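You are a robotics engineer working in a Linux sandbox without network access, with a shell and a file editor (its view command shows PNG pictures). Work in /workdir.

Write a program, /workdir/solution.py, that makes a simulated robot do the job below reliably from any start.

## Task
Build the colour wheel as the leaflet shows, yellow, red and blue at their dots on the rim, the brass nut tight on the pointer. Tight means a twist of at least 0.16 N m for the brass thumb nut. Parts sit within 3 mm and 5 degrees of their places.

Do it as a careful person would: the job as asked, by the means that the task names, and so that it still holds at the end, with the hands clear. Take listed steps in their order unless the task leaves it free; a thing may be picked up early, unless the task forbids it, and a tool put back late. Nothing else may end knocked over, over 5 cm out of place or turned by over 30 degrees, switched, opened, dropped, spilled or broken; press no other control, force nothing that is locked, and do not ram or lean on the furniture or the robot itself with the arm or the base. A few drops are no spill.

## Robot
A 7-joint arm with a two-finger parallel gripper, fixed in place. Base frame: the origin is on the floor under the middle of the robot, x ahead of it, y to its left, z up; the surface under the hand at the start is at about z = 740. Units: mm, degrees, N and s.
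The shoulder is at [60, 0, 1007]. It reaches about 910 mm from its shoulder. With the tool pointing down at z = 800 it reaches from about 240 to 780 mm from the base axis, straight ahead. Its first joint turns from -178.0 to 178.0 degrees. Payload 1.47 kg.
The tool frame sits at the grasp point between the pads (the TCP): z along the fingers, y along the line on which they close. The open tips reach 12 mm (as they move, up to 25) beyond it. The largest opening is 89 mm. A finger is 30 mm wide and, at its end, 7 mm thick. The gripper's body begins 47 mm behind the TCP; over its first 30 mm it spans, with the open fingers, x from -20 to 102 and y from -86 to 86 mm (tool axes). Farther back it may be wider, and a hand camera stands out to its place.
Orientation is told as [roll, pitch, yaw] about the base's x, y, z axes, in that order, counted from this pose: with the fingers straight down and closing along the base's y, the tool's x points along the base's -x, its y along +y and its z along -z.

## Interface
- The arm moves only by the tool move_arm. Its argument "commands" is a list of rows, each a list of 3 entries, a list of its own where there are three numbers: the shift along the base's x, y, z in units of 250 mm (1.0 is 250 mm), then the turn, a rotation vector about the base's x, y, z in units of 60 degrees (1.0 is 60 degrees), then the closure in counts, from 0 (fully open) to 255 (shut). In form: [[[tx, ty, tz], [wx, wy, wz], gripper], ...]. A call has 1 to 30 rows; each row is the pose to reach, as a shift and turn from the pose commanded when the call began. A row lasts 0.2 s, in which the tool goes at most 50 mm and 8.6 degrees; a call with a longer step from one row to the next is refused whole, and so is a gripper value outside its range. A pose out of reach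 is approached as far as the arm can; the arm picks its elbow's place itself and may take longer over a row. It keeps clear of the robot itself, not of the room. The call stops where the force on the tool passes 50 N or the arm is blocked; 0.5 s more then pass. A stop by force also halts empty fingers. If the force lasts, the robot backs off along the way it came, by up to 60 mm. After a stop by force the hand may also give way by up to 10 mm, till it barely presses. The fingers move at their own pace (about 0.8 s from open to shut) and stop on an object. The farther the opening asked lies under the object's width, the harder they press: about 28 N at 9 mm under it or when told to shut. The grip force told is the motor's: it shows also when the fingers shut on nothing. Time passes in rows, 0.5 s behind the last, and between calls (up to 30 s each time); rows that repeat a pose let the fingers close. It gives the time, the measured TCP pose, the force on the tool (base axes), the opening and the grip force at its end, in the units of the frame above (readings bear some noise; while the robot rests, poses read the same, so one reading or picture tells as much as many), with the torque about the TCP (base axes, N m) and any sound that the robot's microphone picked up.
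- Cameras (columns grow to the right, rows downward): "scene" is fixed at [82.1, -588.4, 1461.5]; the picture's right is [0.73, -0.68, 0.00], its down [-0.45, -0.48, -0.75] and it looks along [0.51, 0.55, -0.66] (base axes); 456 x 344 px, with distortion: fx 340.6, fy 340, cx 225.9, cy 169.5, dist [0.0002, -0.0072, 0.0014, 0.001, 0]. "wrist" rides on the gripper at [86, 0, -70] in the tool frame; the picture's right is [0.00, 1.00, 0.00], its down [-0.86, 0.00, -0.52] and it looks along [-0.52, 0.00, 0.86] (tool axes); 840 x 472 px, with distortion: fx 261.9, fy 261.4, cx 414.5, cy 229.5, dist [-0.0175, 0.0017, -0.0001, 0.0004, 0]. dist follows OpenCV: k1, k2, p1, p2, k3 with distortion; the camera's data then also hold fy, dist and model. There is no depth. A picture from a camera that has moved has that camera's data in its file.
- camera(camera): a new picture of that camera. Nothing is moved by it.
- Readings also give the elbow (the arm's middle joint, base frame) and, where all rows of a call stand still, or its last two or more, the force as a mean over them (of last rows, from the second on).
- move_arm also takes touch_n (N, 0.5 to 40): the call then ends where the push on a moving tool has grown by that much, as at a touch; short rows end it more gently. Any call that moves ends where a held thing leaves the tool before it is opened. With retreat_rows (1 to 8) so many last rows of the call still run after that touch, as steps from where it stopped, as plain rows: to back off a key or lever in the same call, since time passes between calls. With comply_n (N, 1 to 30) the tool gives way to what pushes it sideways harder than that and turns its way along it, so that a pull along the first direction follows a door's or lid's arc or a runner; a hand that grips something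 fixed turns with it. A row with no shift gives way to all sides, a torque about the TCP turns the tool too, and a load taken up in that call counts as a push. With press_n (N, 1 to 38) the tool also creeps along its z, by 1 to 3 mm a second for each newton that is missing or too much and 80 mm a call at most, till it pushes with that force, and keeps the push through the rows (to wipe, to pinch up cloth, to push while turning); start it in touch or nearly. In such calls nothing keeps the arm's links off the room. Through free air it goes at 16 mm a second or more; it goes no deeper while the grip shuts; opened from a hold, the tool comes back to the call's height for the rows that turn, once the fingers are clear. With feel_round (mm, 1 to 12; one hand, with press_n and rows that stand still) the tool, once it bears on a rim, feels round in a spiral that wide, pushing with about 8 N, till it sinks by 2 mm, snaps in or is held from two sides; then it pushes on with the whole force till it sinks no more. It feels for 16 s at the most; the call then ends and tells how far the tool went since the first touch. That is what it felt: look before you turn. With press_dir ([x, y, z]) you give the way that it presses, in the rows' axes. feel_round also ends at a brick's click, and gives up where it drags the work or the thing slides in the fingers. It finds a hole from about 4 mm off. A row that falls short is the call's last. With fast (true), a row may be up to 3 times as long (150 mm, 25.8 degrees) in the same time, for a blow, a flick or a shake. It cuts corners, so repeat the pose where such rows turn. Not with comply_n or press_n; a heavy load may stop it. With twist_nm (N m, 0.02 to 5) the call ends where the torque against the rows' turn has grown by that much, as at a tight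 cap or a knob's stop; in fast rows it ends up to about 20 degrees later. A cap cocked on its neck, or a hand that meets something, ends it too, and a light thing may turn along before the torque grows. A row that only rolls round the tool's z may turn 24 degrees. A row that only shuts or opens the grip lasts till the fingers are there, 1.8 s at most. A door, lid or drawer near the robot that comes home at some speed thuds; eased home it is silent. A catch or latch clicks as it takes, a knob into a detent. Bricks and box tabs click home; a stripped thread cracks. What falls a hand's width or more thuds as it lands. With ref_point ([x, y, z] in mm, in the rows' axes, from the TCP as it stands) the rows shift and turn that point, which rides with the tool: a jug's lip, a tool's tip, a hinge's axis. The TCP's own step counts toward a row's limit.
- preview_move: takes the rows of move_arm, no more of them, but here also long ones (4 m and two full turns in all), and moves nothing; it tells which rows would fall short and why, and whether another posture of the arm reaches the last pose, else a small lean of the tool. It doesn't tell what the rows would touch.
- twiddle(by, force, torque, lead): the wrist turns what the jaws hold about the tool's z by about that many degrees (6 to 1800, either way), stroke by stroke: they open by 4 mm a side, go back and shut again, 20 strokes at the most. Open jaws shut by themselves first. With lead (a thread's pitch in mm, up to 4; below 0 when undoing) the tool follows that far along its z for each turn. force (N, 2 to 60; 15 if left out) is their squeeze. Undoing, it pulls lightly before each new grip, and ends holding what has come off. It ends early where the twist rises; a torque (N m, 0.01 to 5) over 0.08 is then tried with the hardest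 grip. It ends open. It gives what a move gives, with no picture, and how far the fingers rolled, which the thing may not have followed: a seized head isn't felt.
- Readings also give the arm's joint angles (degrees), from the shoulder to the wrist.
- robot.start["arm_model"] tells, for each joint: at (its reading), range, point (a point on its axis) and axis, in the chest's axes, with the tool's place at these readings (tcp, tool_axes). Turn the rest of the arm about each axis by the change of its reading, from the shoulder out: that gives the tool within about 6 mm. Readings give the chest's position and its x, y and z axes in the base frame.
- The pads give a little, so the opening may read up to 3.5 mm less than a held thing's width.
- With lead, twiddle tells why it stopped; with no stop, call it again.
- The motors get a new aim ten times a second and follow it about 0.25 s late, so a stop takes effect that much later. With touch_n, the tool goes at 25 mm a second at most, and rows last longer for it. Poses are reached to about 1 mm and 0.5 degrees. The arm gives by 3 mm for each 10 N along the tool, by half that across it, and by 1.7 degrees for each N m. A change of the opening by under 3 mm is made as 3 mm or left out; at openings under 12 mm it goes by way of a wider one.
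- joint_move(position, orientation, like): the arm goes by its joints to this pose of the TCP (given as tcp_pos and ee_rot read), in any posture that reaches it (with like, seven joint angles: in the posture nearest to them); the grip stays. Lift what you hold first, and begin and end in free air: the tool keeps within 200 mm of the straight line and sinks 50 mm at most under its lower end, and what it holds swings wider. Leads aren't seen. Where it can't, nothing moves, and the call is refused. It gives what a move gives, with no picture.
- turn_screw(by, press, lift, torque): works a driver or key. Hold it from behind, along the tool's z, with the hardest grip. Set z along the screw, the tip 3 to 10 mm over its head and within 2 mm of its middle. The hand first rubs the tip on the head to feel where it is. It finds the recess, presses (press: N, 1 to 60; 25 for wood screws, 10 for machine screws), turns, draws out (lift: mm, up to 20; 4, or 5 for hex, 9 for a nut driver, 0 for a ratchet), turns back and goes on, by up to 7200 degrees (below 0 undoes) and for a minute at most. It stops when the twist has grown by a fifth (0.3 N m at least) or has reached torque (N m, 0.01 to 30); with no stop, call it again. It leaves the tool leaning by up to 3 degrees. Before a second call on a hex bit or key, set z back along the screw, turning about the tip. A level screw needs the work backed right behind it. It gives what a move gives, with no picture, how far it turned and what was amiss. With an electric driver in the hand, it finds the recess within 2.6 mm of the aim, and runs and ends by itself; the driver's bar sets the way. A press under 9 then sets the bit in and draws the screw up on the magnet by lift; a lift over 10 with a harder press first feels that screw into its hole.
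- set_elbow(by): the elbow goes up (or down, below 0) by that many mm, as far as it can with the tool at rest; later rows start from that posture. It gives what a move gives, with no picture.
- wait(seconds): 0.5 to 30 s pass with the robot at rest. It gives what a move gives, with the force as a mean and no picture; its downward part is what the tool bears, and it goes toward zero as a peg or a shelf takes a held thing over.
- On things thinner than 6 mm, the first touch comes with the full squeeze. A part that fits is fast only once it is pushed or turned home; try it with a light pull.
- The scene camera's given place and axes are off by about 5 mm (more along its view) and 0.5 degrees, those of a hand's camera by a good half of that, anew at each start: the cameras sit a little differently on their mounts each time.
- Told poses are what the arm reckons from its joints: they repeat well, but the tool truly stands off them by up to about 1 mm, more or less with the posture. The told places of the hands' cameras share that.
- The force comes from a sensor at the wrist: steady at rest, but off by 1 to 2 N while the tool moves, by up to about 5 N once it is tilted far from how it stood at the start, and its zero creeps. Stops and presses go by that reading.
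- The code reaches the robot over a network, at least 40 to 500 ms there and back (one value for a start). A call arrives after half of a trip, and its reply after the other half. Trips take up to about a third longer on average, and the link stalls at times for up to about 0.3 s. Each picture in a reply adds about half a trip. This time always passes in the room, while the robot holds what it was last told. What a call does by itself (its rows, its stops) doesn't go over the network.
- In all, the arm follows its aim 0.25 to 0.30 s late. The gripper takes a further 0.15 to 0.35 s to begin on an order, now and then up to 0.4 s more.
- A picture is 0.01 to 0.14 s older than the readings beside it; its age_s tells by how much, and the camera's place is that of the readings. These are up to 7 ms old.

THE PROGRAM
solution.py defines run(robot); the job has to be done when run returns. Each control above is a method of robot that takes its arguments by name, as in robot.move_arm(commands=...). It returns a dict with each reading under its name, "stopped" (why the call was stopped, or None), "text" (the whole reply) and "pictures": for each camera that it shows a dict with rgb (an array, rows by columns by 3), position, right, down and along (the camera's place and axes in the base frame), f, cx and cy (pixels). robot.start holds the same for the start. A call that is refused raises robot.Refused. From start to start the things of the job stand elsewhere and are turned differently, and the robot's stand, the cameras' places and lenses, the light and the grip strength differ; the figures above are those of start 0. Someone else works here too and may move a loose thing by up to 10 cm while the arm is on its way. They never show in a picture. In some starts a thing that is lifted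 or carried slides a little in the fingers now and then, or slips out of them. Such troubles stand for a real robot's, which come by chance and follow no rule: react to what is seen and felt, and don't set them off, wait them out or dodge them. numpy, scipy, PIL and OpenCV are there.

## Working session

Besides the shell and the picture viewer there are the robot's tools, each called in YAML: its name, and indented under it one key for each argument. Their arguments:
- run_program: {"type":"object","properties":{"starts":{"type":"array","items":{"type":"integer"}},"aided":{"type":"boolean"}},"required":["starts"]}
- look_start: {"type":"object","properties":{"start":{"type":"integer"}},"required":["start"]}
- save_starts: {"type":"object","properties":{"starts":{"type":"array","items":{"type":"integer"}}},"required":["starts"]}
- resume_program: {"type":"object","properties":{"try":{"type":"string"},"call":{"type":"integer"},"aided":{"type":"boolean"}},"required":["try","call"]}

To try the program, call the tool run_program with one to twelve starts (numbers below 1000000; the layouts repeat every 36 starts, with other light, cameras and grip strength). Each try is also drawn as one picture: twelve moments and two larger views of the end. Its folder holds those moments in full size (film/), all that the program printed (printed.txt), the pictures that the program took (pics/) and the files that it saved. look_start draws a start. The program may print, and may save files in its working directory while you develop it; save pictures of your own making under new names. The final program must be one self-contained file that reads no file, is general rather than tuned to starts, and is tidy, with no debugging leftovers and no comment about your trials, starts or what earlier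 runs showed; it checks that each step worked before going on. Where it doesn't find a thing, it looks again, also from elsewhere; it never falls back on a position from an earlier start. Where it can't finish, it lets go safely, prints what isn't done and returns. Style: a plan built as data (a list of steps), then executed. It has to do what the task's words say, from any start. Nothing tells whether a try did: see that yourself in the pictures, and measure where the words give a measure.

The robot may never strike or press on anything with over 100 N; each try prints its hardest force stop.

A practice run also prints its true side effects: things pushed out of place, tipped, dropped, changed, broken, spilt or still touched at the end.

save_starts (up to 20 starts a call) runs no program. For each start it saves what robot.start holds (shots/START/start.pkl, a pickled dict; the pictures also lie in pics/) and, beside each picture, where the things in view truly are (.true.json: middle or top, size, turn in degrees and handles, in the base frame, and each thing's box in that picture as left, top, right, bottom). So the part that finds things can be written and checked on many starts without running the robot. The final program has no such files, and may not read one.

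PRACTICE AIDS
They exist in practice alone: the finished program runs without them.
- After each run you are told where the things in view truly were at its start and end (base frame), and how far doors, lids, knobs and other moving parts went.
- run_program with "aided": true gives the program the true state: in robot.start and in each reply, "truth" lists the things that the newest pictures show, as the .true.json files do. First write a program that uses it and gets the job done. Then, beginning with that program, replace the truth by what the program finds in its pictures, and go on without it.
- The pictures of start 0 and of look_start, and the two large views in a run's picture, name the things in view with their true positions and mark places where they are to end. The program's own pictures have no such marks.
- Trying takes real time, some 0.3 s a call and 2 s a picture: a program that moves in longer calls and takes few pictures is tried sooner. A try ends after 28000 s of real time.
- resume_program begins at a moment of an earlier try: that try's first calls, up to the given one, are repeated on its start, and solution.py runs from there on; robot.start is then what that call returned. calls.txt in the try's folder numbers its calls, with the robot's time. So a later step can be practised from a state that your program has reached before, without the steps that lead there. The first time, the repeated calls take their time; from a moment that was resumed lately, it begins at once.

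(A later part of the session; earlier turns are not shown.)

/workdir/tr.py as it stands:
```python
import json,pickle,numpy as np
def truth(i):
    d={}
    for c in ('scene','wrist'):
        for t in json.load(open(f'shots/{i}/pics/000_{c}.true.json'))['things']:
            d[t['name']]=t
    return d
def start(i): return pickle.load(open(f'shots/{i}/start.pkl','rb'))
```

```bash
cd /workdir; sed -n 1000,1330p solution.py
```

```text
            return error @ nudged(self.disc_pose, x[:6])

        spread = (10, 10, 10, 0.3, 0.3, 3) + (3, 3, 3, 0.4, 0.4, 0.4)
        x, quality = fit_model(self.disc, views, place, spread, FROM_AFAR + FROM_NEARBY)
        if quality < 0.75:
            raise Setback("the pictures of the disc do not agree")
        mount = nudged(np.eye(4), x[6:])
        for view in views:
            view.camera = view.camera @ mount
        self.disc_pose = nudged(self.disc_pose, x[:6])
        level = shift(*self.disc_pose[:3, 3]) @ turn(Z * heading(self.disc_pose[:3, 0]))
        self.board_pose = fit_pose(self.board, views, level @ Board.UNDER_DISC,
                                   (10, 10, 0.01, 0.001, 0.001, 2)).pose
        return mount

    def bedded(self, part, views, fit):
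        """The fit made anew with a round part flat on the ground, if it is nearly so."""
        tilt = angle_between(fit.pose[:3, 2], Z)
        pitch = 90 * round(tilt / 90)
        level = turn(Z * heading(fit.pose[:3, 2 if pitch == 90 else 0])) @ turn(Y * pitch)
        gap = self.heights(fit.pose[None, :3, 3])[0] + apply(level, part.cloud)[:, 2].min()
        if abs(tilt - pitch) > 15 or abs(gap) > 6:
            return Fit(fit.pose, fit.quality - 0.1)
        return fit_pose(part, views, shift(*fit.pose[:3, 3] - Z * gap) @ level,
                        (5, 5, 0.01, 0.01, 0.01, 10), FROM_NEARBY)

    def right_way_up(self, segment, views, fit):
        """The fit of a segment made anew, knob up or knob down as the views show it."""
        over = shift(z=-segment.THICKNESS) @ turn(X * 180)
        up = fit.pose if fit.pose[2, 2] > 0 else fit.pose @ over
        contrasts = [segment.knob_contrast(view, up) for view in views]
        contrasts = [contrast for contrast in contrasts if contrast is not None]
        if not contrasts or (np.median(contrasts) > 0.12) == (fit.pose[2, 2] > 0):
            return fit
        return fit_pose(segment, views, fit.pose @ over, LOOSE, FROM_NEARBY)

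    def is_on_bench(self, cloud):
        """Whether a thing is neither high in the air nor sunk into the ground or the disc."""
        local = apply(inverse(self.disc_pose), cloud)
        over_disc = local[length(local[:, :2]) < Disc.RADIUS - 6]
        return (-12 < self.heights(cloud).min() < 80
                and np.all(over_disc[:, 2] > -Disc.POCKET_DEPTH - 6))

    def best_fit(self, part, views, guesses):
        """The best of the fits from several guesses that leave the part on the bench."""
        best = best_of([])
        for guess in guesses:
            fit = fit_pose(part, views, guess, LOOSE)
            if part.can_lie:
                fit = self.bedded(part, views, fit)
            elif isinstance(part, Segment) and fit.quality > 0.3:
                fit = self.right_way_up(part, views, fit)
            if self.is_on_bench(apply(fit.pose, part.cloud)):
                best = best_of([best, fit])
            if best.quality > 0.88:
                break
        return best

    def search(self, part, views, chart, quality):
        """Looks for a part all over a chart. Returns whether it is there."""
        places = sorted((place for view in views for place in part.sightings(view, chart)),
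                        key=lambda place: -place[0])
        fit = self.best_fit(part, views, [place @ rest for score, place in places[:5]
                                          for rest in part.rests if score > 0.3])
        if fit.quality > quality:
            part.pose, part.views = fit.pose, views
        return fit.quality > quality

    def track(self, part, view):
        """Fits a part anew near its last place. Returns whether it is still there."""
        if part.is_edge_on(view, part.pose):
            return True
        self.bleach(view)
        part.views = [*part.views, view]
        level = shift(*part.pose[:3, 3]) @ turn(Z * heading(part.pose[:3, 0]))
        guesses = [part.pose] + [level @ rest for rest in part.rests if part.can_lie]
        fit = self.best_fit(part, part.views, guesses)
        if (fit.quality < 0.5
                or fit_pose(part, [view], fit.pose, np.ones(6), FROM_NEARBY).quality < 0.35):
            return False
        part.pose = min((fit.pose @ symmetry for symmetry in part.symmetries),
                        key=lambda pose: rows_needed(pose, part.pose))
        return True

    def measure_seated(self, part, view):
        """The fit of a part that is taken to be at its seat, in the frame of that seat."""
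        above = [other for other in self.parts.values()
                 if other.seated and other.seat[2, 3] > part.seat[2, 3] + 1]
        blind = view.stencil([piece for other in above
                              for piece in other.silhouette(view, other.pose)], 2)
        seat, was_seated = self.seat_of(part), part.seated
        part.seated = True
        lean = 0.1 if part.can_lie else 2
        guesses = [seat] + [seat @ shift(z=height) @ turn(Z * angle) for angle in (-15, 0, 15)
                            for height in (0, part.thread) if part.thread]
        fit = best_of(fit_pose(part, [view], guess, (part.play, part.play, 3, lean, lean, 10),
                               stages, blind=blind)
                      for guess in guesses for stages in (FROM_AFAR, FROM_NEARBY))
        part.seated = was_seated
        return Fit(inverse(seat) @ fit.pose, fit.quality)

    def check_seat(self, part, view):
        """Whether a view shows the part at its seat. What is screwed fast stays seated anyway."""
        offset, quality = self.measure_seated(part, view)
        rise = (apply(offset, part.cloud) - part.cloud)[:, 2]
        angle = heading(offset[:3, 0])
        seen = (quality > 0.5 and -3.5 < rise.min() and rise.max() < 3.5 + part.thread
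                and length(offset[:2, 3]) < 2.5 and (part.can_lie or abs(angle) < 3.5 + part.fast))
        if seen:
            height = np.clip(offset[2, 3], 0, part.thread)
            part.pose = self.seat_of(part) @ shift(z=height) @ turn(Z * angle)
        part.seated = seen or part.fast
        return seen

    def obstacles(self, without=None):
        """Points on all that the hand must not meet, bar the level ground."""
        clouds = [apply(part.pose, part.cloud) for part in self.parts.values()
                  if part.pose is not None and part is not without]
        if without is not self.parts["pointer"]:
            clouds.append(self.cradles)
        return np.concatenate(clouds + [apply(self.disc_pose, self.disc.cloud),
                                        apply(self.board_pose, self.board.outline),
                                        apply(self.board_pose, self.board.surroundings)])

    def heights(self, points):
        """How far points are above the board or the table."""
        local = apply(inverse(self.board_pose), points)
        return local[:, 2] + Board.THICKNESS * np.any(abs(local[:, :2]) > Board.HALF_SIZE, 1)

    def free_spots(self, part):
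        """Level places with room for a part, the nearest first."""
        spots = np.array([(x, y, -Board.THICKNESS * (x < -Board.HALF_SIZE[0]))
                          for x in (-290, -245, -70, -10, 50) for y in range(-360, 361, 45)])
        spots = apply(self.board_pose, spots)
        others = self.obstacles(part)[:, :2]
        spots = [spot for spot in spots
                 if length(others - spot[:2]).min() > max(part.radius + 15, 50)
                 and 290 < length((spot - SHOULDER)[:2]) < 600
                 and length(spot - part.pose[:3, 3]) > 40]
        return sorted(spots, key=lambda spot: length(spot - part.pose[:3, 3]))


# ---------------------------------------------------------------- choosing grasps and ways

Transfer = namedtuple("Transfer", "pose grasp goal final")      # final: the goal is the seat

RELEASE_GAP = 12                        # how much wider than a part the fingers open to let go
LOOK, HOVER, RETREAT = 110, 32, 70      # how far the tool stands back from a grasp


class Planner:
    """Chooses grasps and ways that are in reach and clear of the bench."""

    def __init__(self, bench):
        self.bench = bench
        self.failed = []        # poses of the tool that led to a setback

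    def clearance(self, tool, boxes, obstacles):
        local = apply(inverse(tool), obstacles)
        return distance_to(boxes, local[length(local + 100 * Z) < 260])

    def strain(self, tool, opening, obstacles, back):
        """The cost of going to a pose from so far back along the tool; infinite if it can't be."""
        tilt = angle_between(tool[:3, 2], -Z)
        if tilt > 66:
            return np.inf
        poses = [tool, tool @ shift(z=-back)]
        joints = [posture(pose) for pose in poses]
        if None in joints:
            return np.inf
        boxes = finger_boxes(opening) + BODY_BOXES
        extremes = apply(tool, np.concatenate([corners(box) for box in boxes]))
        room = min(self.clearance(pose, boxes, obstacles) for pose in poses)
        if room < 1.5 or self.bench.heights(extremes).min() < 0:
            return np.inf
        roll, stretch = abs(joints[0][6]), 90 - min(joints[0][3], joints[1][3])
        return (0.02 * tilt + 0.4 * max(7 - room, 0) + 0.002 * roll + 0.03 * max(roll - 125, 0)
                + 0.05 * max(stretch - 25, 0)
                + 3 * sum(rows_needed(tool, pose) < 3.5 for pose in self.failed))

    def picks(self, part, tool, poses, grasps):
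        """The feasible (cost, pose, grasp) of a part, the cheapest first."""
        obstacles, spin_now = self.bench.obstacles(part), to_polar(tool)[5]
        picks = []
        for pose, grasp in product(poses, grasps):
            strain = self.strain(pose @ grasp.tool, grasp.opening, obstacles, LOOK)
            if strain < np.inf:
                detour = abs(to_polar(pose @ grasp.tool)[5] - spin_now)
                picks.append((grasp.cost + strain + 0.004 * detour, pose, grasp))
        return sorted(picks, key=lambda pick: pick[0])

    def cheapest(self, part, picks, goals):
        """The best (pose, grasp, goal) that takes a part to one of the goals, or None."""
        obstacles, best, least = self.bench.obstacles(part), None, np.inf
        for (cost, pose, grasp), goal in product(picks, goals):
            if cost >= least:
                break
            end = goal @ grasp.tool
            cost += self.strain(end, grasp.width + RELEASE_GAP, obstacles, RETREAT)
            if cost < least:
                cost += 0.003 * abs(to_polar(pose @ grasp.tool)[5] - to_polar(end)[5])
            if cost < least:
                best, least = (pose, grasp, goal), cost
        return best

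    def is_handy(self, part, pose, obstacles):
        """Whether a part that is put down like this can be turned the right way up from there."""
        if not part.can_lie:        # face down, it is to have its raised edge towards the robot
            homeward = unit((SHOULDER - pose[:3, 3]) * (1, 1, 0))
            return pose[2, 2] > -0.3 or pose[:3, 2] @ homeward > 0.3
        tilt = angle_between(pose[:3, 2], Z)
        righting = [grasp for grasp in part.grasps
                    if angle_between(grasp.tool[:3, 2], -Z) < tilt - 55]
        return tilt < 60 or any(
            self.strain(pose @ symmetry @ grasp.tool, grasp.opening, obstacles, LOOK) < 3
            for symmetry in part.symmetries for grasp in righting)

    def resting_places(self, part):
        """Batches of poses in which a part can be put down, the most useful first."""
        spots, obstacles = self.bench.free_spots(part)[:27:3], self.bench.obstacles(part)
        for rest, spot, slack in product(part.restings(), spots, (0, 10)):
            place = shift(*spot) @ shift(z=slack - apply(rest, part.cloud)[:, 2].min())
            goals = [place @ turn(Z * angle) @ rest for angle in range(0, 360, 30)]
            yield [goal for goal in goals if self.is_handy(part, goal, obstacles)]

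    def transfer(self, part, tool):
        """How to take a part to its seat, or else to a place from which that is easier."""
        poses = [part.pose @ symmetry for symmetry in part.symmetries]
        seats = [self.bench.seat_of(part) @ symmetry for symmetry in part.symmetries]
        picks = self.picks(part, tool, poses, part.grasps)
        if choice := self.cheapest(part, [pick for pick in picks if pick[2].exact], seats):
            return Transfer(*choice, True)
        picks = picks or self.picks(part, tool, [part.pose], part.makeshifts())[:150]
        for goals in self.resting_places(part):
            if choice := self.cheapest(part, picks, goals):
                return Transfer(*choice, False)
        raise Setback(f"there is no room to take hold of the {part.name}")

    def parking(self, part, grip, opening):
        """Where to put down a part that is held at grip in the tool frame."""
        obstacles = self.bench.obstacles(part)
        for goals in self.resting_places(part):
            costs = [self.strain(goal @ inverse(grip), opening + RELEASE_GAP, obstacles, RETREAT)
                     for goal in goals]
            if min(costs, default=np.inf) < np.inf:
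                return goals[np.argmin(costs)]
        raise Setback(f"there is no room to put down the {part.name}")

    def way(self, start, goal, opening, part=None, grip=None):
        """The poses of a move that keeps low but clear; grip places a held part in the tool."""
        step = difference(goal, start)
        if length(step[:2]) < 12 and length(step[3:]) < 20:
            return line(start, goal)
        boxes = finger_boxes(opening) + BODY_BOXES
        extremes = np.concatenate([corners(box) for box in boxes])
        if part:
            load = apply(grip, part.cloud)
            extremes = np.r_[extremes, load]
            boxes.append(np.c_[load.min(0), load.max(0)])
        obstacles = self.bench.obstacles(part)
        first, last = to_polar(start), to_polar(goal)

        def at(share, height, bow):
            """The pose at a share of the way, with hand and load so high over the board."""
            values = first + (last - first) * share
            values[1] -= bow * max(values[1] - 430, 0) * np.sin(np.pi * share)
            lowest = apply(from_polar(*values), extremes)[:, 2].min() - self.bench.board_pose[2, 3]
            values[2] += max(height - lowest, 0)
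            poses = (from_polar(*values - inwards * np.eye(6)[1]) for inwards in range(0, 41, 4))
            return next((pose for pose in poses if posture(pose)), from_polar(*values))

        def rows(shape):
            probes = [at(share, *shape) for share in np.linspace(0, 1, 13)]
            return 12 * max(map(rows_needed, probes, probes[1:]))

        best, most_room = None, -np.inf
        for shape in ((52, 0), (52, 0.7), (88, 0), (88, 0.7), (125, 0), (125, 1)):
            probes = [at(share, *shape) for share in np.linspace(0, 1, int(2 * rows(shape)) + 2)]
            room = (min(7, *(self.clearance(pose, boxes, obstacles) for pose in probes))
                    - sum(posture(pose) is None for pose in probes) / len(probes))
            if room > most_room:
                best, most_room = shape, room
            if room == 7:
                break
        return (line(start, at(0, *best)) + [at(share, *best) for share in eased(rows(best))]
                + line(at(1, *best), goal))


# ---------------------------------------------------------------- the job

TORQUE, PITCH = 0.24, 1.25      # N m with which the nut is screwed down, and mm to a turn
TIGHT = 0.22                    # N m that it then has to bear: what is asked, plus sensor noise
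# Where to try again, in mm from the aim, when a part lands on a rim.
PECKS = np.r_[np.zeros((2, 3)), ring(0.8, 0, 6), arc(1.7, range(30, 390, 45))]


def overhead(x, y):
    """The tool pose from which the camera looks nearly straight down on a place from high up."""
    tool = turn(-Y * 25) @ turn(Z * 180) @ DOWN
    return shift(*(np.array([x, y, TABLE_HEIGHT + 410]) - (tool @ CAMERA)[:3, 3])) @ tool


def facing(target, spin):
    """The most upright tool pose from which the camera sees a place clear of the fingers."""
    tools = [from_polar(heading(target - SHOULDER), 0, 0, 0, -lean, spin)
             for lean in range(0, 60, 10)]
    tools = [shift(*(target - apply(tool, (40, 0, 190)))) @ tool for tool in tools]
    return next((tool for tool in tools if posture(tool)), tools[-1])


class Job:
    """The steps of the plan. Each one raises Setback unless it is seen to have worked."""

    def __init__(self, robot):
        self.arm, self.bench = Arm(robot), Bench()
        self.planner = Planner(self.bench)
        # The part in the hand, its pose in the tool frame and its width between the fingers.
        self.held = self.grip = self.width = None
        self.oriented = False

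    def travel(self, goal):
        self.arm.move(self.planner.way(self.arm.pose, goal, self.arm.opening, self.held, self.grip))

    def back_off(self, distance):
        poses = line(self.arm.pose, self.arm.pose @ shift(z=-distance))
        self.arm.follow(poses + poses[-1:])

    def view_from(self, pose):
        self.travel(pose)
        self.arm.raise_elbow()
        return self.arm.look()
```

```bash
cd /workdir; sed -n 1330,1650p solution.py
```

```text
        return self.arm.look()

    # ---- looking

    def get_bearings(self):
        """Finds the disc, measures the camera's mount on it and then finds the parts."""
        arm, bench = self.arm, self.bench
        arm.mount, bench.disc_pose = np.eye(4), None
        arm.grip(0)
        for x, y in ((520, 0), (520, 250), (520, -250), (430, 0)):
            arm.swing_to(overhead(x, y))
            arm.move([overhead(x, y)])
            views = [arm.look()]
            if bench.find_disc(views[0]):
                break
        else:
            raise Setback("the disc is not in sight")
        x, y, _ = centre = bench.disc_pose[:3, 3]
        bench.board_pose = bench.disc_pose @ Board.UNDER_DISC
        for pose in (overhead(x - 80, y + 260), overhead(x - 80, y - 260),
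                     facing(centre, 100), facing(centre, -100)):
            self.travel(pose)
            views.append(arm.look())
        arm.mount = bench.calibrate(views)
        self.find_parts(views[:3])
        pointer = bench.parts["pointer"].pose
        if pointer is not None:
            bench.cradles = apply(pointer, corners(((-44, -36, 36, 44), (-14, 0, 14), (-8, 0))))
        self.oriented = True

    def find_parts(self, views):
        charts = [Chart(apply(self.bench.board_pose, (-75, 0, 6)), (300, 640), 2),
                  Chart(apply(self.bench.disc_pose, (0, 0, 12)), (170, 170), 1.5)]
        choices = [(views, 0.62), *(([view], 0.62) for view in views), (views, 0.5)]
        for view in views:
            self.bench.bleach(view)
        for part in self.bench.parts.values():
            if not part.seated and not any(self.bench.search(part, some, chart, quality)
                                           for some, quality in choices for chart in charts):
                part.pose = None

    def survey(self, variant):
        """Finds the disc and the loose parts again, from a different side with each variant."""
        self.arm.grip(0)
        x, y, _ = self.bench.board_pose[:3, 3] + arc(60 * (variant > 0), [130 * variant])[0]
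        offsets = (260, 0, -260) if self.arm.pose[1, 3] > y else (-260, 0, 260)
        views = [self.view_from(overhead(x - 110, y + offset)) for offset in offsets]
        if not any(self.bench.find_disc(views[k]) for k in (1, 0, 2)):
            raise Setback("the disc is not in sight")
        self.find_parts(views)

    def track_disc(self, view, extra=()):
        if not self.bench.track_disc(view, extra):
            raise Setback("the disc is no longer where it was seen")

    def confirm_seated(self, part):
        view = self.arm.look()
        self.track_disc(view, [(part, self.bench.seat_of(part))])
        if not self.bench.check_seat(part, view):
            raise Setback(f"the {part.name} is not down on its seat")

    def astray(self, parts):
        """Those of the parts that are not seen at their seats from any of three sides."""
        for spin in (0, 100, -100):
            if parts:
                view = self.view_from(facing(self.bench.disc_pose[:3, 3], spin))
                self.track_disc(view)
                parts = [part for part in parts if not self.bench.check_seat(part, view)]
        return parts

    # ---- handling

    def approach(self, part):
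        """Brings the open fingers just short of a part, measuring it on the way."""
        arm = self.arm

        def track(view):
            if not self.bench.track(part, view):
                raise Setback(f"the {part.name} is no longer where it was seen")

        if part.pose is None:
            raise Setback(f"the {part.name} is not in sight")
        if part.can_lie or len(part.views) == 1:
            track(self.view_from(facing(part.pose[:3, 3], 0)))
        for distance in (LOOK, HOVER, HOVER, HOVER, HOVER):
            transfer = self.planner.transfer(part, arm.pose)
            part.pose, grasp = transfer.pose, transfer.grasp
            tool = part.pose @ grasp.tool
            if abs(arm.opening - grasp.opening) > 3:
                arm.grip(grasp.opening)
            self.travel(tool @ shift(z=-distance))
            if distance == LOOK:
                arm.raise_elbow()
            track(arm.look())
            step = difference(part.pose @ grasp.tool, tool)
            if distance == HOVER and length(step[:3]) < 6 and length(step[3:]) < 16:
                return transfer._replace(pose=part.pose)
        raise Setback(f"the {part.name} does not keep its place")

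    def reach_round(self, part, tool):
        """Feels the last of the way to a pose that has a part between the fingers."""
        self.arm.move(line(self.arm.pose, tool @ shift(z=-22)))
        self.arm.feel(tool, 3)
        if length(difference(tool, self.arm.pose)[:3]) > 3:
            raise Setback(f"the fingers met something beside the {part.name}")

    def take(self, part, transfer):
        arm, grasp = self.arm, transfer.grasp
        tool = transfer.pose @ grasp.tool
        self.planner.failed.append(tool)
        self.reach_round(part, tool)
        arm.grip(0)
        self.width = grasp.width
        if not self.holding():
            raise Setback(f"the fingers missed the {part.name}")
        x, _, z = apply(inverse(arm.pose), tool[:3, 3])
        self.held, self.grip = part, shift(x, 0, z) @ inverse(grasp.tool)
        self.planner.failed.pop()

    def holding(self):
        return abs(self.arm.opening - self.width) < (9 if self.width > 35 else 2.8)

    def check_hold(self):
        if not self.holding():
            raise Setback(f"the {self.held.name} has slipped out of the fingers")

    def release(self):
        part, self.held = self.held, None
        self.arm.grip(self.width + RELEASE_GAP)
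        part.pose, part.views = self.arm.pose @ self.grip, ()
        self.back_off(RETREAT)

    def put_down(self, goal):
        """Sets the held part on the table or the board."""
        tool = goal @ inverse(self.grip)
        self.travel(shift(z=20) @ tool)
        self.check_hold()
        self.arm.feel(shift(z=-3) @ tool, 1.5, 3)
        self.release()

    def sight(self, sure_of_depth):
        """Measures the held part and the disc in one picture.

        A round part shows too little to tell a slide along the fingers from one across them, so
        only the one that is not known is measured.
        """
        self.check_hold()
        part, view = self.held, self.arm.look()
        if not part.can_lie:
            self.bench.bleach(view)
            spread = (3, 0.3, 0.3 if sure_of_depth else 3, 0.3, 6, 10)
        else:
            spread = (3, 0.3, 0.05, 0.1, 0.3, 4) if sure_of_depth else (0.05, 0.3, 3, 0.1, 0.3, 4)
        starts = [(0, FROM_AFAR), (0, FROM_NEARBY)]
        starts += [(slide, FROM_NEARBY) for slide in (3, 6, 9) if not sure_of_depth]
        fit = best_of(fit_pose(part, [view], view.tool @ shift(z=slide) @ self.grip, spread, stages,
                               view.tool[:3, :3]) for slide, stages in starts)
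        if fit.quality < (0.25 if part.can_lie else 0.45):
            raise Setback(f"the {part.name} has shifted in the fingers")
        self.grip = inverse(view.tool) @ fit.pose
        self.track_disc(view, [(part, fit.pose)])

    def insert(self, part, goal):
        """Lowers the held part into its pocket or on to the post."""
        arm, place = self.arm, inverse(self.bench.disc_pose) @ goal

        def tool_at(height, offset=(0, 0, 0)):
            return (self.bench.disc_pose @ shift(*offset) @ place @ shift(z=height)
                    @ inverse(self.grip))

        def height():
            return (inverse(self.bench.disc_pose @ place) @ arm.pose @ self.grip)[2, 3]

        for _ in range(3):
            self.travel(tool_at(part.entry + 12))
            self.sight(False)
            step = difference(tool_at(part.entry + 12), arm.pose)
            if length(step[:3]) < 4 and length(step[3:]) < 4:
                break
        if self.planner.strain(tool_at(0), part.width + RELEASE_GAP,
                               self.bench.obstacles(part), RETREAT) == np.inf:
            raise Setback(f"the {part.name} sits too much askew in the fingers")
        for number, offset in enumerate(PECKS):
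            arm.settle(tool_at(part.entry + 3, offset))
            arm.feel(tool_at(max(part.entry - 9, -1.5), offset), 1, 3)
            self.check_hold()
            if height() < part.entry - 4:
                break
            if number == 0:
                self.grip = shift(z=height() - part.entry) @ self.grip
                arm.move(line(arm.pose, shift(z=5) @ arm.pose))
                self.sight(True)
        else:
            raise Setback(f"the {part.name} does not go in")
        if height() > part.thread + 2:
            arm.feel(shift(z=part.thread - height() - 2) @ arm.pose, 2.5, 5)
        for width in (1, 1.5, 2, 2):
            if height() > part.thread + 4:      # it rests on the step below the post's thread
                arm.wriggle(width)
        if height() > part.thread + 4:
            raise Setback(f"the {part.name} sticks on its way down")

    def let_go(self):
        """Frees the hand: what it holds is put down where there is room."""
        arm, part = self.arm, self.held
        arm.follow([arm.pose])
        if part and arm.opening > 5:
            self.put_down(self.planner.parking(part, self.grip, self.width))
        elif arm.pose[2, 3] < TABLE_HEIGHT + 150:
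            self.held = None
            arm.grip(arm.opening + RELEASE_GAP)
            self.back_off(RETREAT)
        self.held = None

    def recover(self, variant, name):
        """Frees the hand and takes stock.

        The part named may have got to its seat after all, and a falling nut may turn the pointer.
        """
        self.let_go()
        self.survey(variant)
        part, pointer, nut = (self.bench.parts[key] for key in (name, "pointer", "nut"))
        if part.pose is None or length((part.pose - self.bench.seat_of(part))[:2, 3]) < 25:
            self.astray([part])
        if pointer.seated and not nut.seated:
            self.astray([pointer])

    # ---- the steps

    def install(self, name):
        """Takes a part to its seat, by way of a better place if it lies awkwardly."""
        part = self.bench.parts[name]
        for _ in range(5):
            transfer = self.approach(part)
            self.take(part, transfer)
            if transfer.final:
                break
            self.put_down(transfer.goal)
            self.survey(0)
        else:
            raise Setback(f"the {name} does not come to lie well")
        self.planner.failed.append(transfer.goal @ transfer.grasp.tool)
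        self.insert(part, transfer.goal)
        self.release()
        self.confirm_seated(part)
        self.planner.failed.clear()

    def tighten(self, name):
        """Screws the nut down on to the pointer and tries with a short turn that it is tight."""
        arm, nut = self.arm, self.bench.parts[name]

        def grasp():
            return min((nut.pose @ symmetry @ nut.grasps[0].tool for symmetry in nut.symmetries),
                       key=lambda tool: abs(to_polar(tool)[5]))

        arm.grip(nut.width + RELEASE_GAP)
        self.travel(grasp() @ shift(z=-HOVER))
        self.confirm_seated(nut)
        self.reach_round(nut, grasp())
        stopped = any(arm.twist(TORQUE, PITCH) for _ in range(6))
        nut.fast = self.bench.parts["pointer"].fast = arm.opening > nut.width - 5
        borne = arm.nip_up(TIGHT) if stopped and nut.fast else 0.0
        self.back_off(RETREAT)
        self.confirm_seated(nut)
        if borne < TIGHT or (nut.pose - self.bench.seat_of(nut))[2, 3] > 2.5:
            raise Setback("the nut is not tight")
        print(f"The nut bears a twist of {borne:.2f} N m.")

    def inspect(self, *names):
        """Checks the parts once more, which leaves the hand well above the wheel."""
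        self.arm.grip(0)
        for part in self.astray([self.bench.parts[name] for name in names]):
            raise Setback(f"the {part.name} is not in its place")


# ---------------------------------------------------------------- the plan

Step = namedtuple("Step", "title action parts")

SEGMENTS = tuple(f"{size} {colour}" for size in ("large", "pale")
                 for colour in ("blue", "red", "yellow", "green", "purple", "orange"))
PLAN = [
    Step("find the disc and the parts", Job.get_bearings, ()),
    *(Step(f"set in the {name} segment", Job.install, (name,)) for name in SEGMENTS),
    Step("check the segments", Job.inspect, SEGMENTS),
    *(Step(f"put the {name} on the post", Job.install, (name,))
      for name in ("sleeve", "pointer", "nut")),
    Step("tighten the nut", Job.tighten, ("nut",)),
    Step("check the finished wheel", Job.inspect, SEGMENTS + ("pointer", "nut")),
]
ATTEMPTS = 10       # for each step


def run(robot):
    job, finished, setbacks, upset = Job(robot), set(), Counter(), None

    def is_done(step):
        if step.action is Job.install:
            return job.bench.parts[step.parts[0]].seated
        return step in finished

    while pending := [step for step in PLAN if not is_done(step)]:
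        step = upset or pending[0]
        if setbacks[step] == ATTEMPTS:
            with suppress(Setback, robot.Refused):
                job.let_go()
            print("Not done:", "; ".join(step.title for step in pending))
            return
        try:
            if upset and job.oriented:
                job.recover(setbacks[step] - 1, step.parts[0])
            else:
                step.action(job, *step.parts)
                finished.add(step)
            upset = None
        except (Setback, robot.Refused) as trouble:
            print(f"Trying to {step.title}: {trouble}")
            setbacks[step] += 1
            upset = step
    print("The colour wheel is built.")
```

```bash
cd /workdir; for i in $(seq 1 56); do if pgrep -f "t20.py v" >/dev/null; then sleep 10; else break; fi; done; pgrep -af "t20.py v"; grep XX /tmp/t20.out; tail -1 /tmp/t20.out
```

```text
XX 35 021_start13 671 nut e [-1.3  3.1 -9.2] tilt 2/0 q 0.83 views 1 NO ROOM t 7.0
XX 36 021_start13 684 nut e [ 2.1  3.7 -9.2] tilt 3/0 q 0.79 views 1 NO ROOM t 9.0
XX 39 021_start13 735 nut e [ 1.7  4.7 -6.2] tilt 89/0 q 0.72 views 1 NO ROOM t 6.0
114 of 117
```

View /workdir/runs/036_start241/film.png

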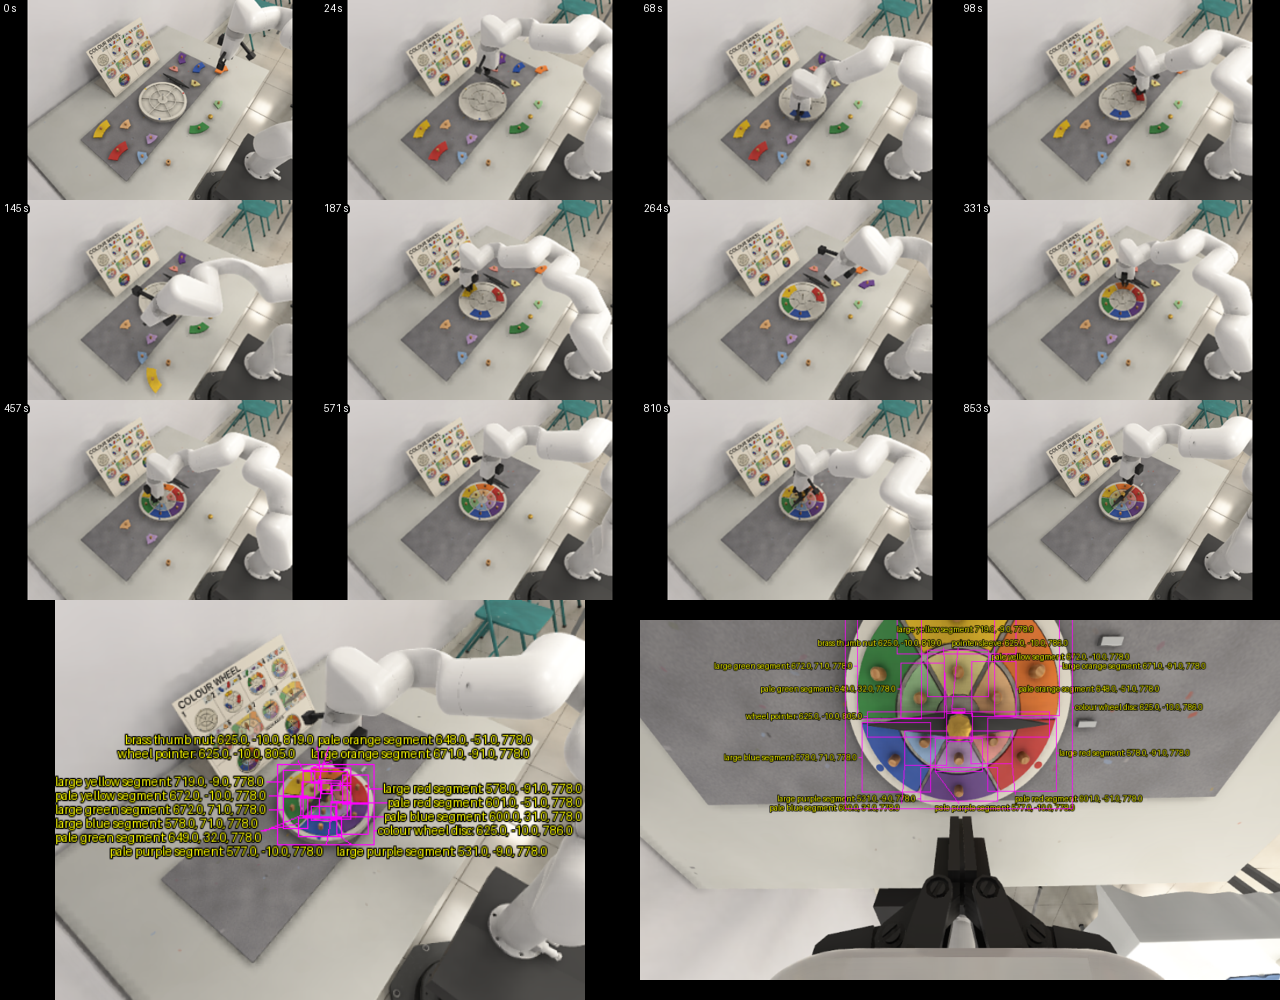

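run_program:
  starts: [246,247,248,278,261,259]

```text
start 246: the program ran to its end; ended at 897 s after 373 calls; force stops 0; side effects: none; picture: runs/037_start246/film.png
truly, at the start (base frame, mm): large yellow segment middle [663.0, 385.0, 762.0], turned -109.0 degrees; pale yellow segment middle [551.0, -255.0, 762.0], turned 0.0 degrees; large orange segment middle [446.0, -408.0, 762.0], turned 47.0 degrees; pale orange segment middle [706.0, 211.0, 762.0], turned 76.0 degrees; large red segment middle [558.0, 355.0, 762.0], turned 0.0 degrees; pale red segment middle [724.0, -330.0, 762.0], turned -155.0 degrees; large purple segment middle [679.0, -458.0, 761.0], turned 145.0 degrees; pale purple segment middle [531.0, 254.0, 762.0], turned -99.0 degrees; large blue segment middle [558.0, -375.0, 762.0], turned 0.0 degrees; pale blue segment middle [282.0, 258.0, 753.0], turned -141.0 degrees; large green segment middle [427.0, 427.0, 761.0], turned -101.0 degrees; pale green segment middle [442.0, -223.0, 762.0], turned 39.0 degrees; pointer sleeve middle [422.0, 215.0, 750.0], turned -90.0 degrees; wheel pointer middle [607.0, -183.0, 761.0], turned 0.0 degrees; brass thumb nut middle [358.0, -284.0, 750.0], turned 109.0 degrees; colour wheel disc middle [575.0, -10.0, 786.0], turned -90.0 degrees
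truly, at the end (base frame, mm): large yellow segment middle [668.0, -10.0, 778.0], turned 0.0 degrees; pale yellow segment middle [622.0, -9.0, 778.0], turned 0.0 degrees; large orange segment middle [621.0, -91.0, 778.0], turned -60.0 degrees; pale orange segment middle [598.0, -52.0, 778.0], turned -60.0 degrees; large red segment middle [527.0, -91.0, 778.0], turned -120.0 degrees; pale red segment middle [550.0, -51.0, 778.0], turned -120.0 degrees; large purple segment middle [481.0, -11.0, 778.0], turned -180.0 degrees; pale purple segment middle [527.0, -10.0, 778.0], turned -180.0 degrees; large blue segment middle [528.0, 71.0, 778.0], turned 120.0 degrees; pale blue segment middle [550.0, 32.0, 778.0], turned 120.0 degrees; large green segment middle [621.0, 72.0, 778.0], turned 60.0 degrees; pale green segment middle [599.0, 32.0, 778.0], turned 59.0 degrees; pointer sleeve middle [575.0, -10.0, 786.0], turned -83.0 degrees; wheel pointer middle [574.0, -10.0, 805.0], turned 90.0 degrees; brass thumb nut middle [574.0, -10.0, 819.0], turned 134.0 degrees; colour wheel disc middle [574.0, -10.0, 786.0], turned -90.0 degrees
The nut bears a twist of 0.23 N m.
The colour wheel is built.

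start 247: the program ran to its end; ended at 1030 s after 397 calls; force stops 0; side effects: none; picture: runs/037_start247/film.png
truly, at the start (base frame, mm): large yellow segment middle [643.0, 255.0, 762.0], turned 0.0 degrees; pale yellow segment middle [551.0, -355.0, 762.0], turned 0.0 degrees; large orange segment middle [400.0, -529.0, 759.0], turned 116.0 degrees; pale orange segment middle [717.0, 243.0, 762.0], turned -32.0 degrees; large red segment middle [558.0, 255.0, 762.0], turned 0.0 degrees; pale red segment middle [720.0, -458.0, 762.0], turned 75.0 degrees; large purple segment middle [630.0, -446.0, 762.0], turned 172.0 degrees; pale purple segment middle [305.0, 121.0, 753.0], turned -9.0 degrees; large blue segment middle [558.0, -475.0, 762.0], turned 0.0 degrees; pale blue segment middle [379.0, -28.0, 753.0], turned 153.0 degrees; large green segment middle [427.0, 300.0, 761.0], turned 33.0 degrees; pale green segment middle [343.0, -287.0, 753.0], turned -72.0 degrees; pointer sleeve middle [387.0, -188.0, 754.0], turned -79.0 degrees; wheel pointer middle [607.0, -283.0, 761.0], turned 0.0 degrees; brass thumb nut middle [438.0, -436.0, 759.0], turned 149.0 degrees; colour wheel disc middle [575.0, -110.0, 786.0], turned -90.0 degrees
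truly, at the end (base frame, mm): large yellow segment middle [669.0, -111.0, 778.0], turned 0.0 degrees; pale yellow segment middle [623.0, -110.0, 778.0], turned 0.0 degrees; large orange segment middle [623.0, -192.0, 778.0], turned -60.0 degrees; pale orange segment middle [599.0, -153.0, 778.0], turned -60.0 degrees; large red segment middle [528.0, -191.0, 778.0], turned -120.0 degrees; pale red segment middle [552.0, -153.0, 778.0], turned -120.0 degrees; large purple segment middle [481.0, -110.0, 778.0], turned -180.0 degrees; pale purple segment middle [527.0, -111.0, 778.0], turned -180.0 degrees; large blue segment middle [528.0, -30.0, 778.0], turned 120.0 degrees; pale blue segment middle [551.0, -70.0, 778.0], turned 119.0 degrees; large green segment middle [622.0, -30.0, 778.0], turned 60.0 degrees; pale green segment middle [600.0, -69.0, 778.0], turned 60.0 degrees; wheel pointer middle [575.0, -111.0, 805.0], turned 90.0 degrees; brass thumb nut middle [575.0, -110.0, 819.0], turned 178.0 degrees; colour wheel disc middle [575.0, -110.0, 786.0], turned -90.0 degrees; colour wheel work board middle [597.0, -110.0, 748.0], turned -90.0 degrees
Trying to set in the large red segment: the large red is no longer where it was seen
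Trying to set in the large red segment: the large red has slipped out of the fingers
Trying to set in the pale red segment: the pale red is no longer where it was seen
The nut bears a twist of 0.39 N m.
The colour wheel is built.

start 248: the program ran to its end; ended at 831 s after 366 calls; force stops 0; side effects: none; picture: runs/037_start248/film.png
truly, at the start (base frame, mm): large yellow segment middle [733.0, 466.0, 762.0], turned -91.0 degrees; pale yellow segment middle [364.0, 113.0, 753.0], turned -119.0 degrees; large orange segment middle [442.0, -277.0, 762.0], turned 173.0 degrees; pale orange segment middle [710.0, 333.0, 762.0], turned -36.0 degrees; large red segment middle [544.0, 517.0, 762.0], turned 14.0 degrees; pale red segment middle [712.0, -141.0, 762.0], turned -77.0 degrees; large purple segment middle [696.0, -314.0, 762.0], turned -173.0 degrees; pale purple segment middle [438.0, 458.0, 762.0], turned 63.0 degrees; large blue segment middle [554.0, -250.0, 762.0], turned 66.0 degrees; pale blue segment middle [525.0, 340.0, 762.0], turned -20.0 degrees; large green segment middle [328.0, 238.0, 753.0], turned 90.0 degrees; pale green segment middle [552.0, -144.0, 762.0], turned -110.0 degrees; pointer sleeve middle [484.0, 255.0, 763.0], turned -2.0 degrees; wheel pointer middle [607.0, -83.0, 761.0], turned 0.0 degrees; brass thumb nut middle [351.0, -65.0, 750.0], turned 146.0 degrees; colour wheel disc middle [575.0, 90.0, 786.0], turned -90.0 degrees
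truly, at the end (base frame, mm): large yellow segment middle [669.0, 90.0, 778.0], turned 0.0 degrees; pale yellow segment middle [622.0, 90.0, 778.0], turned 0.0 degrees; large orange segment middle [622.0, 9.0, 778.0], turned -60.0 degrees; pale orange segment middle [599.0, 48.0, 778.0], turned -60.0 degrees; large red segment middle [528.0, 9.0, 778.0], turned -120.0 degrees; pale red segment middle [551.0, 48.0, 778.0], turned -120.0 degrees; large purple segment middle [481.0, 90.0, 778.0], turned -180.0 degrees; pale purple segment middle [527.0, 90.0, 778.0], turned -180.0 degrees; large blue segment middle [528.0, 171.0, 778.0], turned 120.0 degrees; pale blue segment middle [551.0, 131.0, 778.0], turned 121.0 degrees; large green segment middle [621.0, 171.0, 778.0], turned 60.0 degrees; pale green segment middle [599.0, 131.0, 778.0], turned 60.0 degrees; pointer sleeve middle [575.0, 90.0, 786.0], turned -33.0 degrees; wheel pointer middle [575.0, 90.0, 805.0], turned 89.0 degrees; brass thumb nut middle [575.0, 90.0, 819.0], turned 133.0 degrees; colour wheel disc middle [575.0, 90.0, 786.0], turned -90.0 degrees
Trying to set in the large blue segment: the large blue is no longer where it was seen
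The nut bears a twist of 0.42 N m.
The colour wheel is built.

start 278: the program ran to its end; ended at 905 s after 379 calls; force stops 0; side effects: none; picture: runs/037_start278/film.png
truly, at the start (base frame, mm): large yellow segment middle [710.0, 171.0, 762.0], turned -153.0 degrees; pale yellow segment middle [475.0, -497.0, 762.0], turned -180.0 degrees; large orange segment middle [445.0, -591.0, 762.0], turned 85.0 degrees; pale orange segment middle [590.0, 28.0, 762.0], turned 10.0 degrees; large red segment middle [558.0, 155.0, 762.0], turned 0.0 degrees; pale red segment middle [726.0, -445.0, 762.0], turned -58.0 degrees; large purple segment middle [628.0, -498.0, 762.0], turned -177.0 degrees; pale purple segment middle [366.0, -154.0, 753.0], turned 24.0 degrees; large blue segment middle [558.0, -575.0, 762.0], turned 0.0 degrees; pale blue segment middle [299.0, -65.0, 753.0], turned 102.0 degrees; large green segment middle [412.0, 223.0, 760.0], turned -130.0 degrees; pale green segment middle [368.0, -357.0, 753.0], turned 78.0 degrees; pointer sleeve middle [336.0, -222.0, 754.0], turned 173.0 degrees; wheel pointer middle [607.0, -383.0, 761.0], turned 0.0 degrees; brass thumb nut middle [297.0, -399.0, 750.0], turned 60.0 degrees
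truly, at the end (base frame, mm): large yellow segment middle [669.0, -211.0, 778.0], turned 0.0 degrees; pale yellow segment middle [623.0, -211.0, 778.0], turned 0.0 degrees; large orange segment middle [621.0, -293.0, 778.0], turned -60.0 degrees; pale orange segment middle [599.0, -252.0, 778.0], turned -59.0 degrees; large red segment middle [529.0, -291.0, 778.0], turned -120.0 degrees; pale red segment middle [551.0, -252.0, 778.0], turned -120.0 degrees; large purple segment middle [481.0, -211.0, 778.0], turned 180.0 degrees; pale purple segment middle [528.0, -211.0, 778.0], turned 180.0 degrees; large blue segment middle [528.0, -129.0, 778.0], turned 120.0 degrees; pale blue segment middle [551.0, -169.0, 778.0], turned 120.0 degrees; large green segment middle [622.0, -129.0, 778.0], turned 60.0 degrees; pale green segment middle [599.0, -170.0, 778.0], turned 60.0 degrees; pointer sleeve middle [575.0, -210.0, 786.0], turned -178.0 degrees; wheel pointer middle [575.0, -211.0, 805.0], turned -90.0 degrees; brass thumb nut middle [575.0, -211.0, 819.0], turned 86.0 degrees; colour wheel disc middle [575.0, -211.0, 786.0], turned -90.0 degrees
The nut bears a twist of 0.39 N m.
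The colour wheel is built.

start 261: the program ran to its end; ended at 783 s after 339 calls; force stops 0; side effects: none; picture: runs/037_start261/film.png
truly, at the start (base frame, mm): large yellow segment middle [663.0, 424.0, 762.0], turned 77.0 degrees; pale yellow segment middle [551.0, -255.0, 762.0], turned 0.0 degrees; large orange segment middle [415.0, -405.0, 760.0], turned -103.0 degrees; pale orange segment middle [710.0, 275.0, 762.0], turned -42.0 degrees; large red segment middle [558.0, 355.0, 762.0], turned 0.0 degrees; pale red segment middle [631.0, -255.0, 762.0], turned 0.0 degrees; large purple segment middle [673.0, -380.0, 762.0], turned 167.0 degrees; pale purple segment middle [369.0, 14.0, 753.0], turned 125.0 degrees; large blue segment middle [558.0, -375.0, 762.0], turned 0.0 degrees; pale blue segment middle [555.0, 196.0, 762.0], turned 64.0 degrees; large green segment middle [480.0, 335.0, 762.0], turned -4.0 degrees; pale green segment middle [474.0, -284.0, 762.0], turned 56.0 degrees; pointer sleeve middle [382.0, 183.0, 754.0], turned 74.0 degrees; wheel pointer middle [607.0, -183.0, 761.0], turned 0.0 degrees; brass thumb nut middle [440.0, -193.0, 759.0], turned 104.0 degrees; colour wheel disc middle [575.0, -10.0, 786.0], turned -90.0 degrees
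truly, at the end (base frame, mm): large yellow segment middle [667.0, -10.0, 778.0], turned 0.0 degrees; pale yellow segment middle [623.0, -9.0, 778.0], turned 0.0 degrees; large orange segment middle [621.0, -91.0, 778.0], turned -60.0 degrees; pale orange segment middle [599.0, -52.0, 778.0], turned -60.0 degrees; large red segment middle [528.0, -92.0, 778.0], turned -120.0 degrees; pale red segment middle [550.0, -52.0, 778.0], turned -120.0 degrees; large purple segment middle [481.0, -11.0, 778.0], turned 180.0 degrees; pale purple segment middle [526.0, -10.0, 778.0], turned 180.0 degrees; large blue segment middle [528.0, 70.0, 778.0], turned 120.0 degrees; pale blue segment middle [550.0, 31.0, 778.0], turned 120.0 degrees; large green segment middle [622.0, 70.0, 778.0], turned 60.0 degrees; pale green segment middle [598.0, 31.0, 778.0], turned 60.0 degrees; pointer sleeve middle [575.0, -11.0, 786.0], turned 43.0 degrees; wheel pointer middle [575.0, -10.0, 805.0], turned 90.0 degrees; brass thumb nut middle [575.0, -10.0, 819.0], turned 88.0 degrees; colour wheel disc middle [575.0, -10.0, 786.0], turned -90.0 degrees
Trying to set in the large purple segment: the large purple is no longer where it was seen
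The nut bears a twist of 0.33 N m.
The colour wheel is built.

start 259: the program ran to its end; ended at 774 s after 318 calls; force stops 0; side effects: none; picture: runs/037_start259/film.png
truly, at the start (base frame, mm): large yellow segment middle [642.0, 428.0, 762.0], turned 175.0 degrees; pale yellow segment middle [289.0, -196.0, 753.0], turned -119.0 degrees; large orange segment middle [418.0, -324.0, 760.0], turned 95.0 degrees; pale orange segment middle [681.0, 282.0, 762.0], turned -163.0 degrees; large red segment middle [530.0, 408.0, 762.0], turned -179.0 degrees; pale red segment middle [730.0, -244.0, 762.0], turned 177.0 degrees; large purple segment middle [650.0, -384.0, 762.0], turned -8.0 degrees; pale purple segment middle [333.0, 221.0, 753.0], turned 9.0 degrees; large blue segment middle [545.0, -354.0, 762.0], turned 178.0 degrees; pale blue segment middle [554.0, 238.0, 762.0], turned -155.0 degrees; large green segment middle [389.0, 411.0, 758.0], turned 83.0 degrees; pale green segment middle [471.0, -205.0, 762.0], turned 0.0 degrees; pointer sleeve middle [376.0, 38.0, 754.0], turned 33.0 degrees; wheel pointer middle [607.0, -133.0, 761.0], turned 0.0 degrees; brass thumb nut middle [396.0, -131.0, 750.0], turned 172.0 degrees; colour wheel disc middle [575.0, 40.0, 786.0], turned -90.0 degrees
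truly, at the end (base frame, mm): large yellow segment middle [668.0, 40.0, 778.0], turned 0.0 degrees; pale yellow segment middle [622.0, 40.0, 778.0], turned 1.0 degrees; large orange segment middle [622.0, -41.0, 778.0], turned -60.0 degrees; pale orange segment middle [598.0, -1.0, 778.0], turned -59.0 degrees; large red segment middle [528.0, -41.0, 778.0], turned -120.0 degrees; pale red segment middle [551.0, -2.0, 778.0], turned -121.0 degrees; large purple segment middle [481.0, 39.0, 778.0], turned -179.0 degrees; pale purple segment middle [527.0, 40.0, 778.0], turned -179.0 degrees; large blue segment middle [527.0, 122.0, 778.0], turned 120.0 degrees; pale blue segment middle [550.0, 82.0, 778.0], turned 120.0 degrees; large green segment middle [621.0, 121.0, 778.0], turned 60.0 degrees; pale green segment middle [599.0, 82.0, 778.0], turned 61.0 degrees; pointer sleeve middle [574.0, 40.0, 786.0], turned 31.0 degrees; wheel pointer middle [575.0, 40.0, 805.0], turned 90.0 degrees; brass thumb nut middle [574.0, 40.0, 819.0], turned 179.0 degrees; colour wheel disc middle [574.0, 40.0, 786.0], turned -90.0 degrees
The nut bears a twist of 0.31 N m.
The colour wheel is built.
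```

View /workdir/runs/037_start247/film.png

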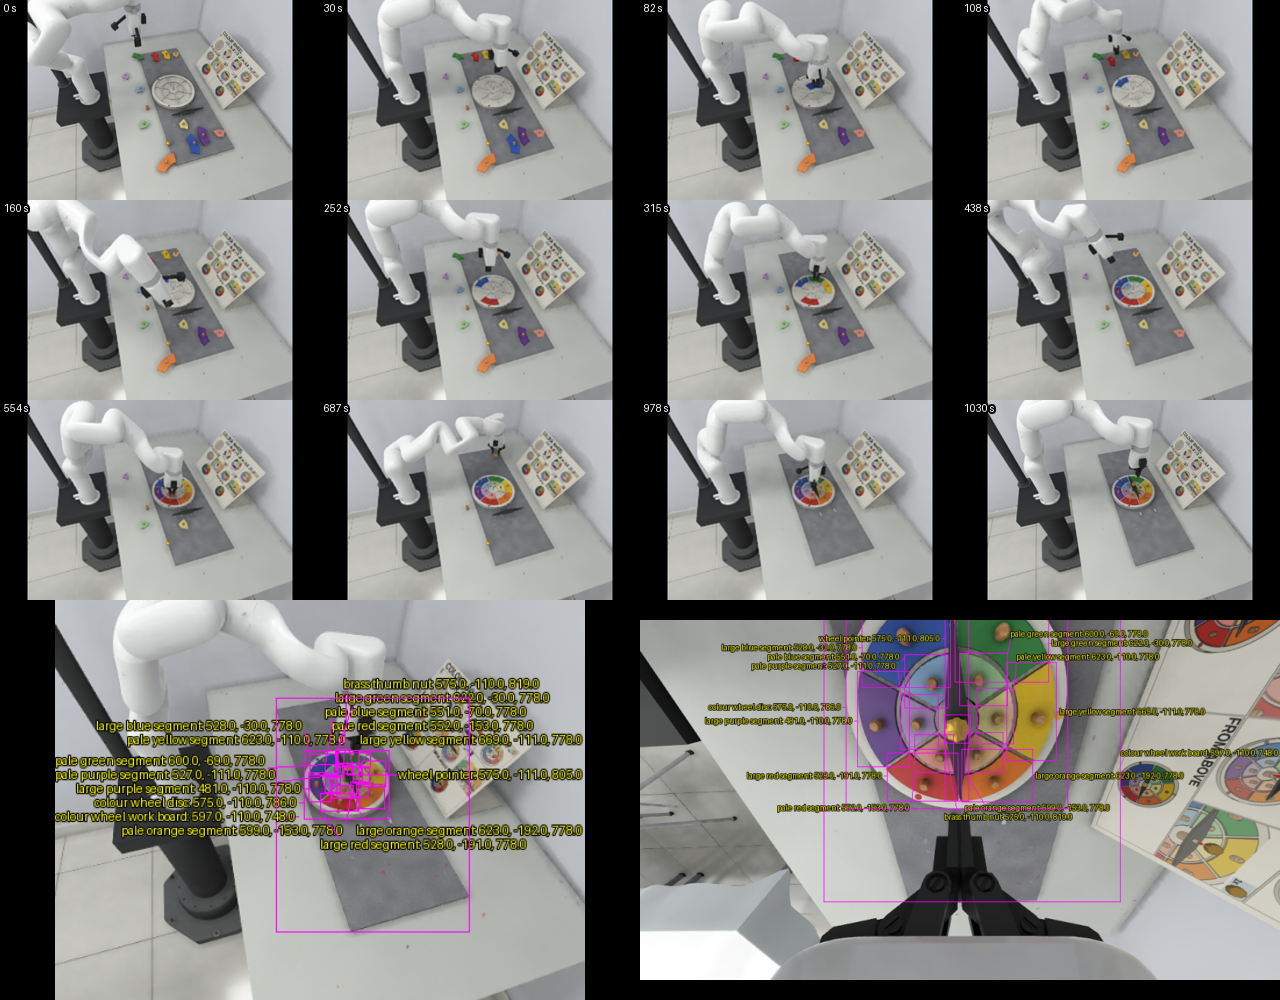

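```bash
cd /workdir; ls runs/037_start247/film; ls runs/037_start247/pics | tail -8; tail -22 runs/037_start246/calls.txt | cut -c1-260; echo; sed -n 25,70p runs/037_start247/calls.txt | cut -c1-200; cmp solution.py runs/037_start247/solution.py && echo same
```

```text
00_0s.png
01_30s.png
02_82s.png
03_108s.png
04_160s.png
05_252s.png
06_315s.png
07_438s.png
08_554s.png
09_687s.png
10_978s.png
11_1030s.png
425_wrist.json
425_wrist.png
438_wrist.json
438_wrist.png
442_wrist.json
442_wrist.png
446_wrist.json
446_wrist.png
352 711.7 s move_arm
353 712.6 s move_arm
354 715.8 s move_arm
355 717.2 s move_arm
356 718.8 s move_arm
357 718.8 s camera
358 720.0 s move_arm
359 721.3 s move_arm
360 721.4 s camera
361 722.7 s move_arm
362 724.9 s move_arm
363 790.7 s twiddle
364 852.1 s twiddle
365 886.0 s twiddle
366 887.4 s move_arm
367 888.4 s move_arm
368 889.8 s move_arm
369 891.3 s move_arm
370 891.4 s camera
371 893.4 s move_arm
372 896.6 s move_arm
373 896.6 s camera

25 73.5 s move_arm
26 75.6 s move_arm
27 77.3 s move_arm
28 82.4 s move_arm
29 85.7 s move_arm
30 85.8 s camera
31 87.3 s move_arm
32 88.4 s move_arm
33 89.5 s move_arm
34 93.2 s move_arm
35 94.7 s move_arm
36 96.4 s move_arm
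37 96.6 s camera
38 98.5 s move_arm
39 102.8 s move_arm
40 104.7 s joint_move
41 106.0 s move_arm
42 106.1 s camera
43 108.4 s move_arm
44 108.6 s camera
45 109.7 s move_arm
46 111.4 s move_arm
47 113.1 s move_arm
48 114.8 s move_arm
49 118.6 s move_arm
50 118.7 s camera
51 122.8 s move_arm
52 124.3 s joint_move
53 125.6 s move_arm
54 125.8 s camera
55 130.0 s move_arm
56 130.2 s camera
57 160.3 s move_arm
58 165.4 s move_arm
59 167.9 s move_arm
60 168.1 s camera
61 170.4 s move_arm
62 170.5 s camera
63 172.1 s move_arm
64 174.4 s move_arm
65 176.1 s move_arm
66 181.2 s move_arm
67 184.5 s move_arm
68 184.7 s camera
69 186.3 s move_arm
70 186.5 s camera
same
```

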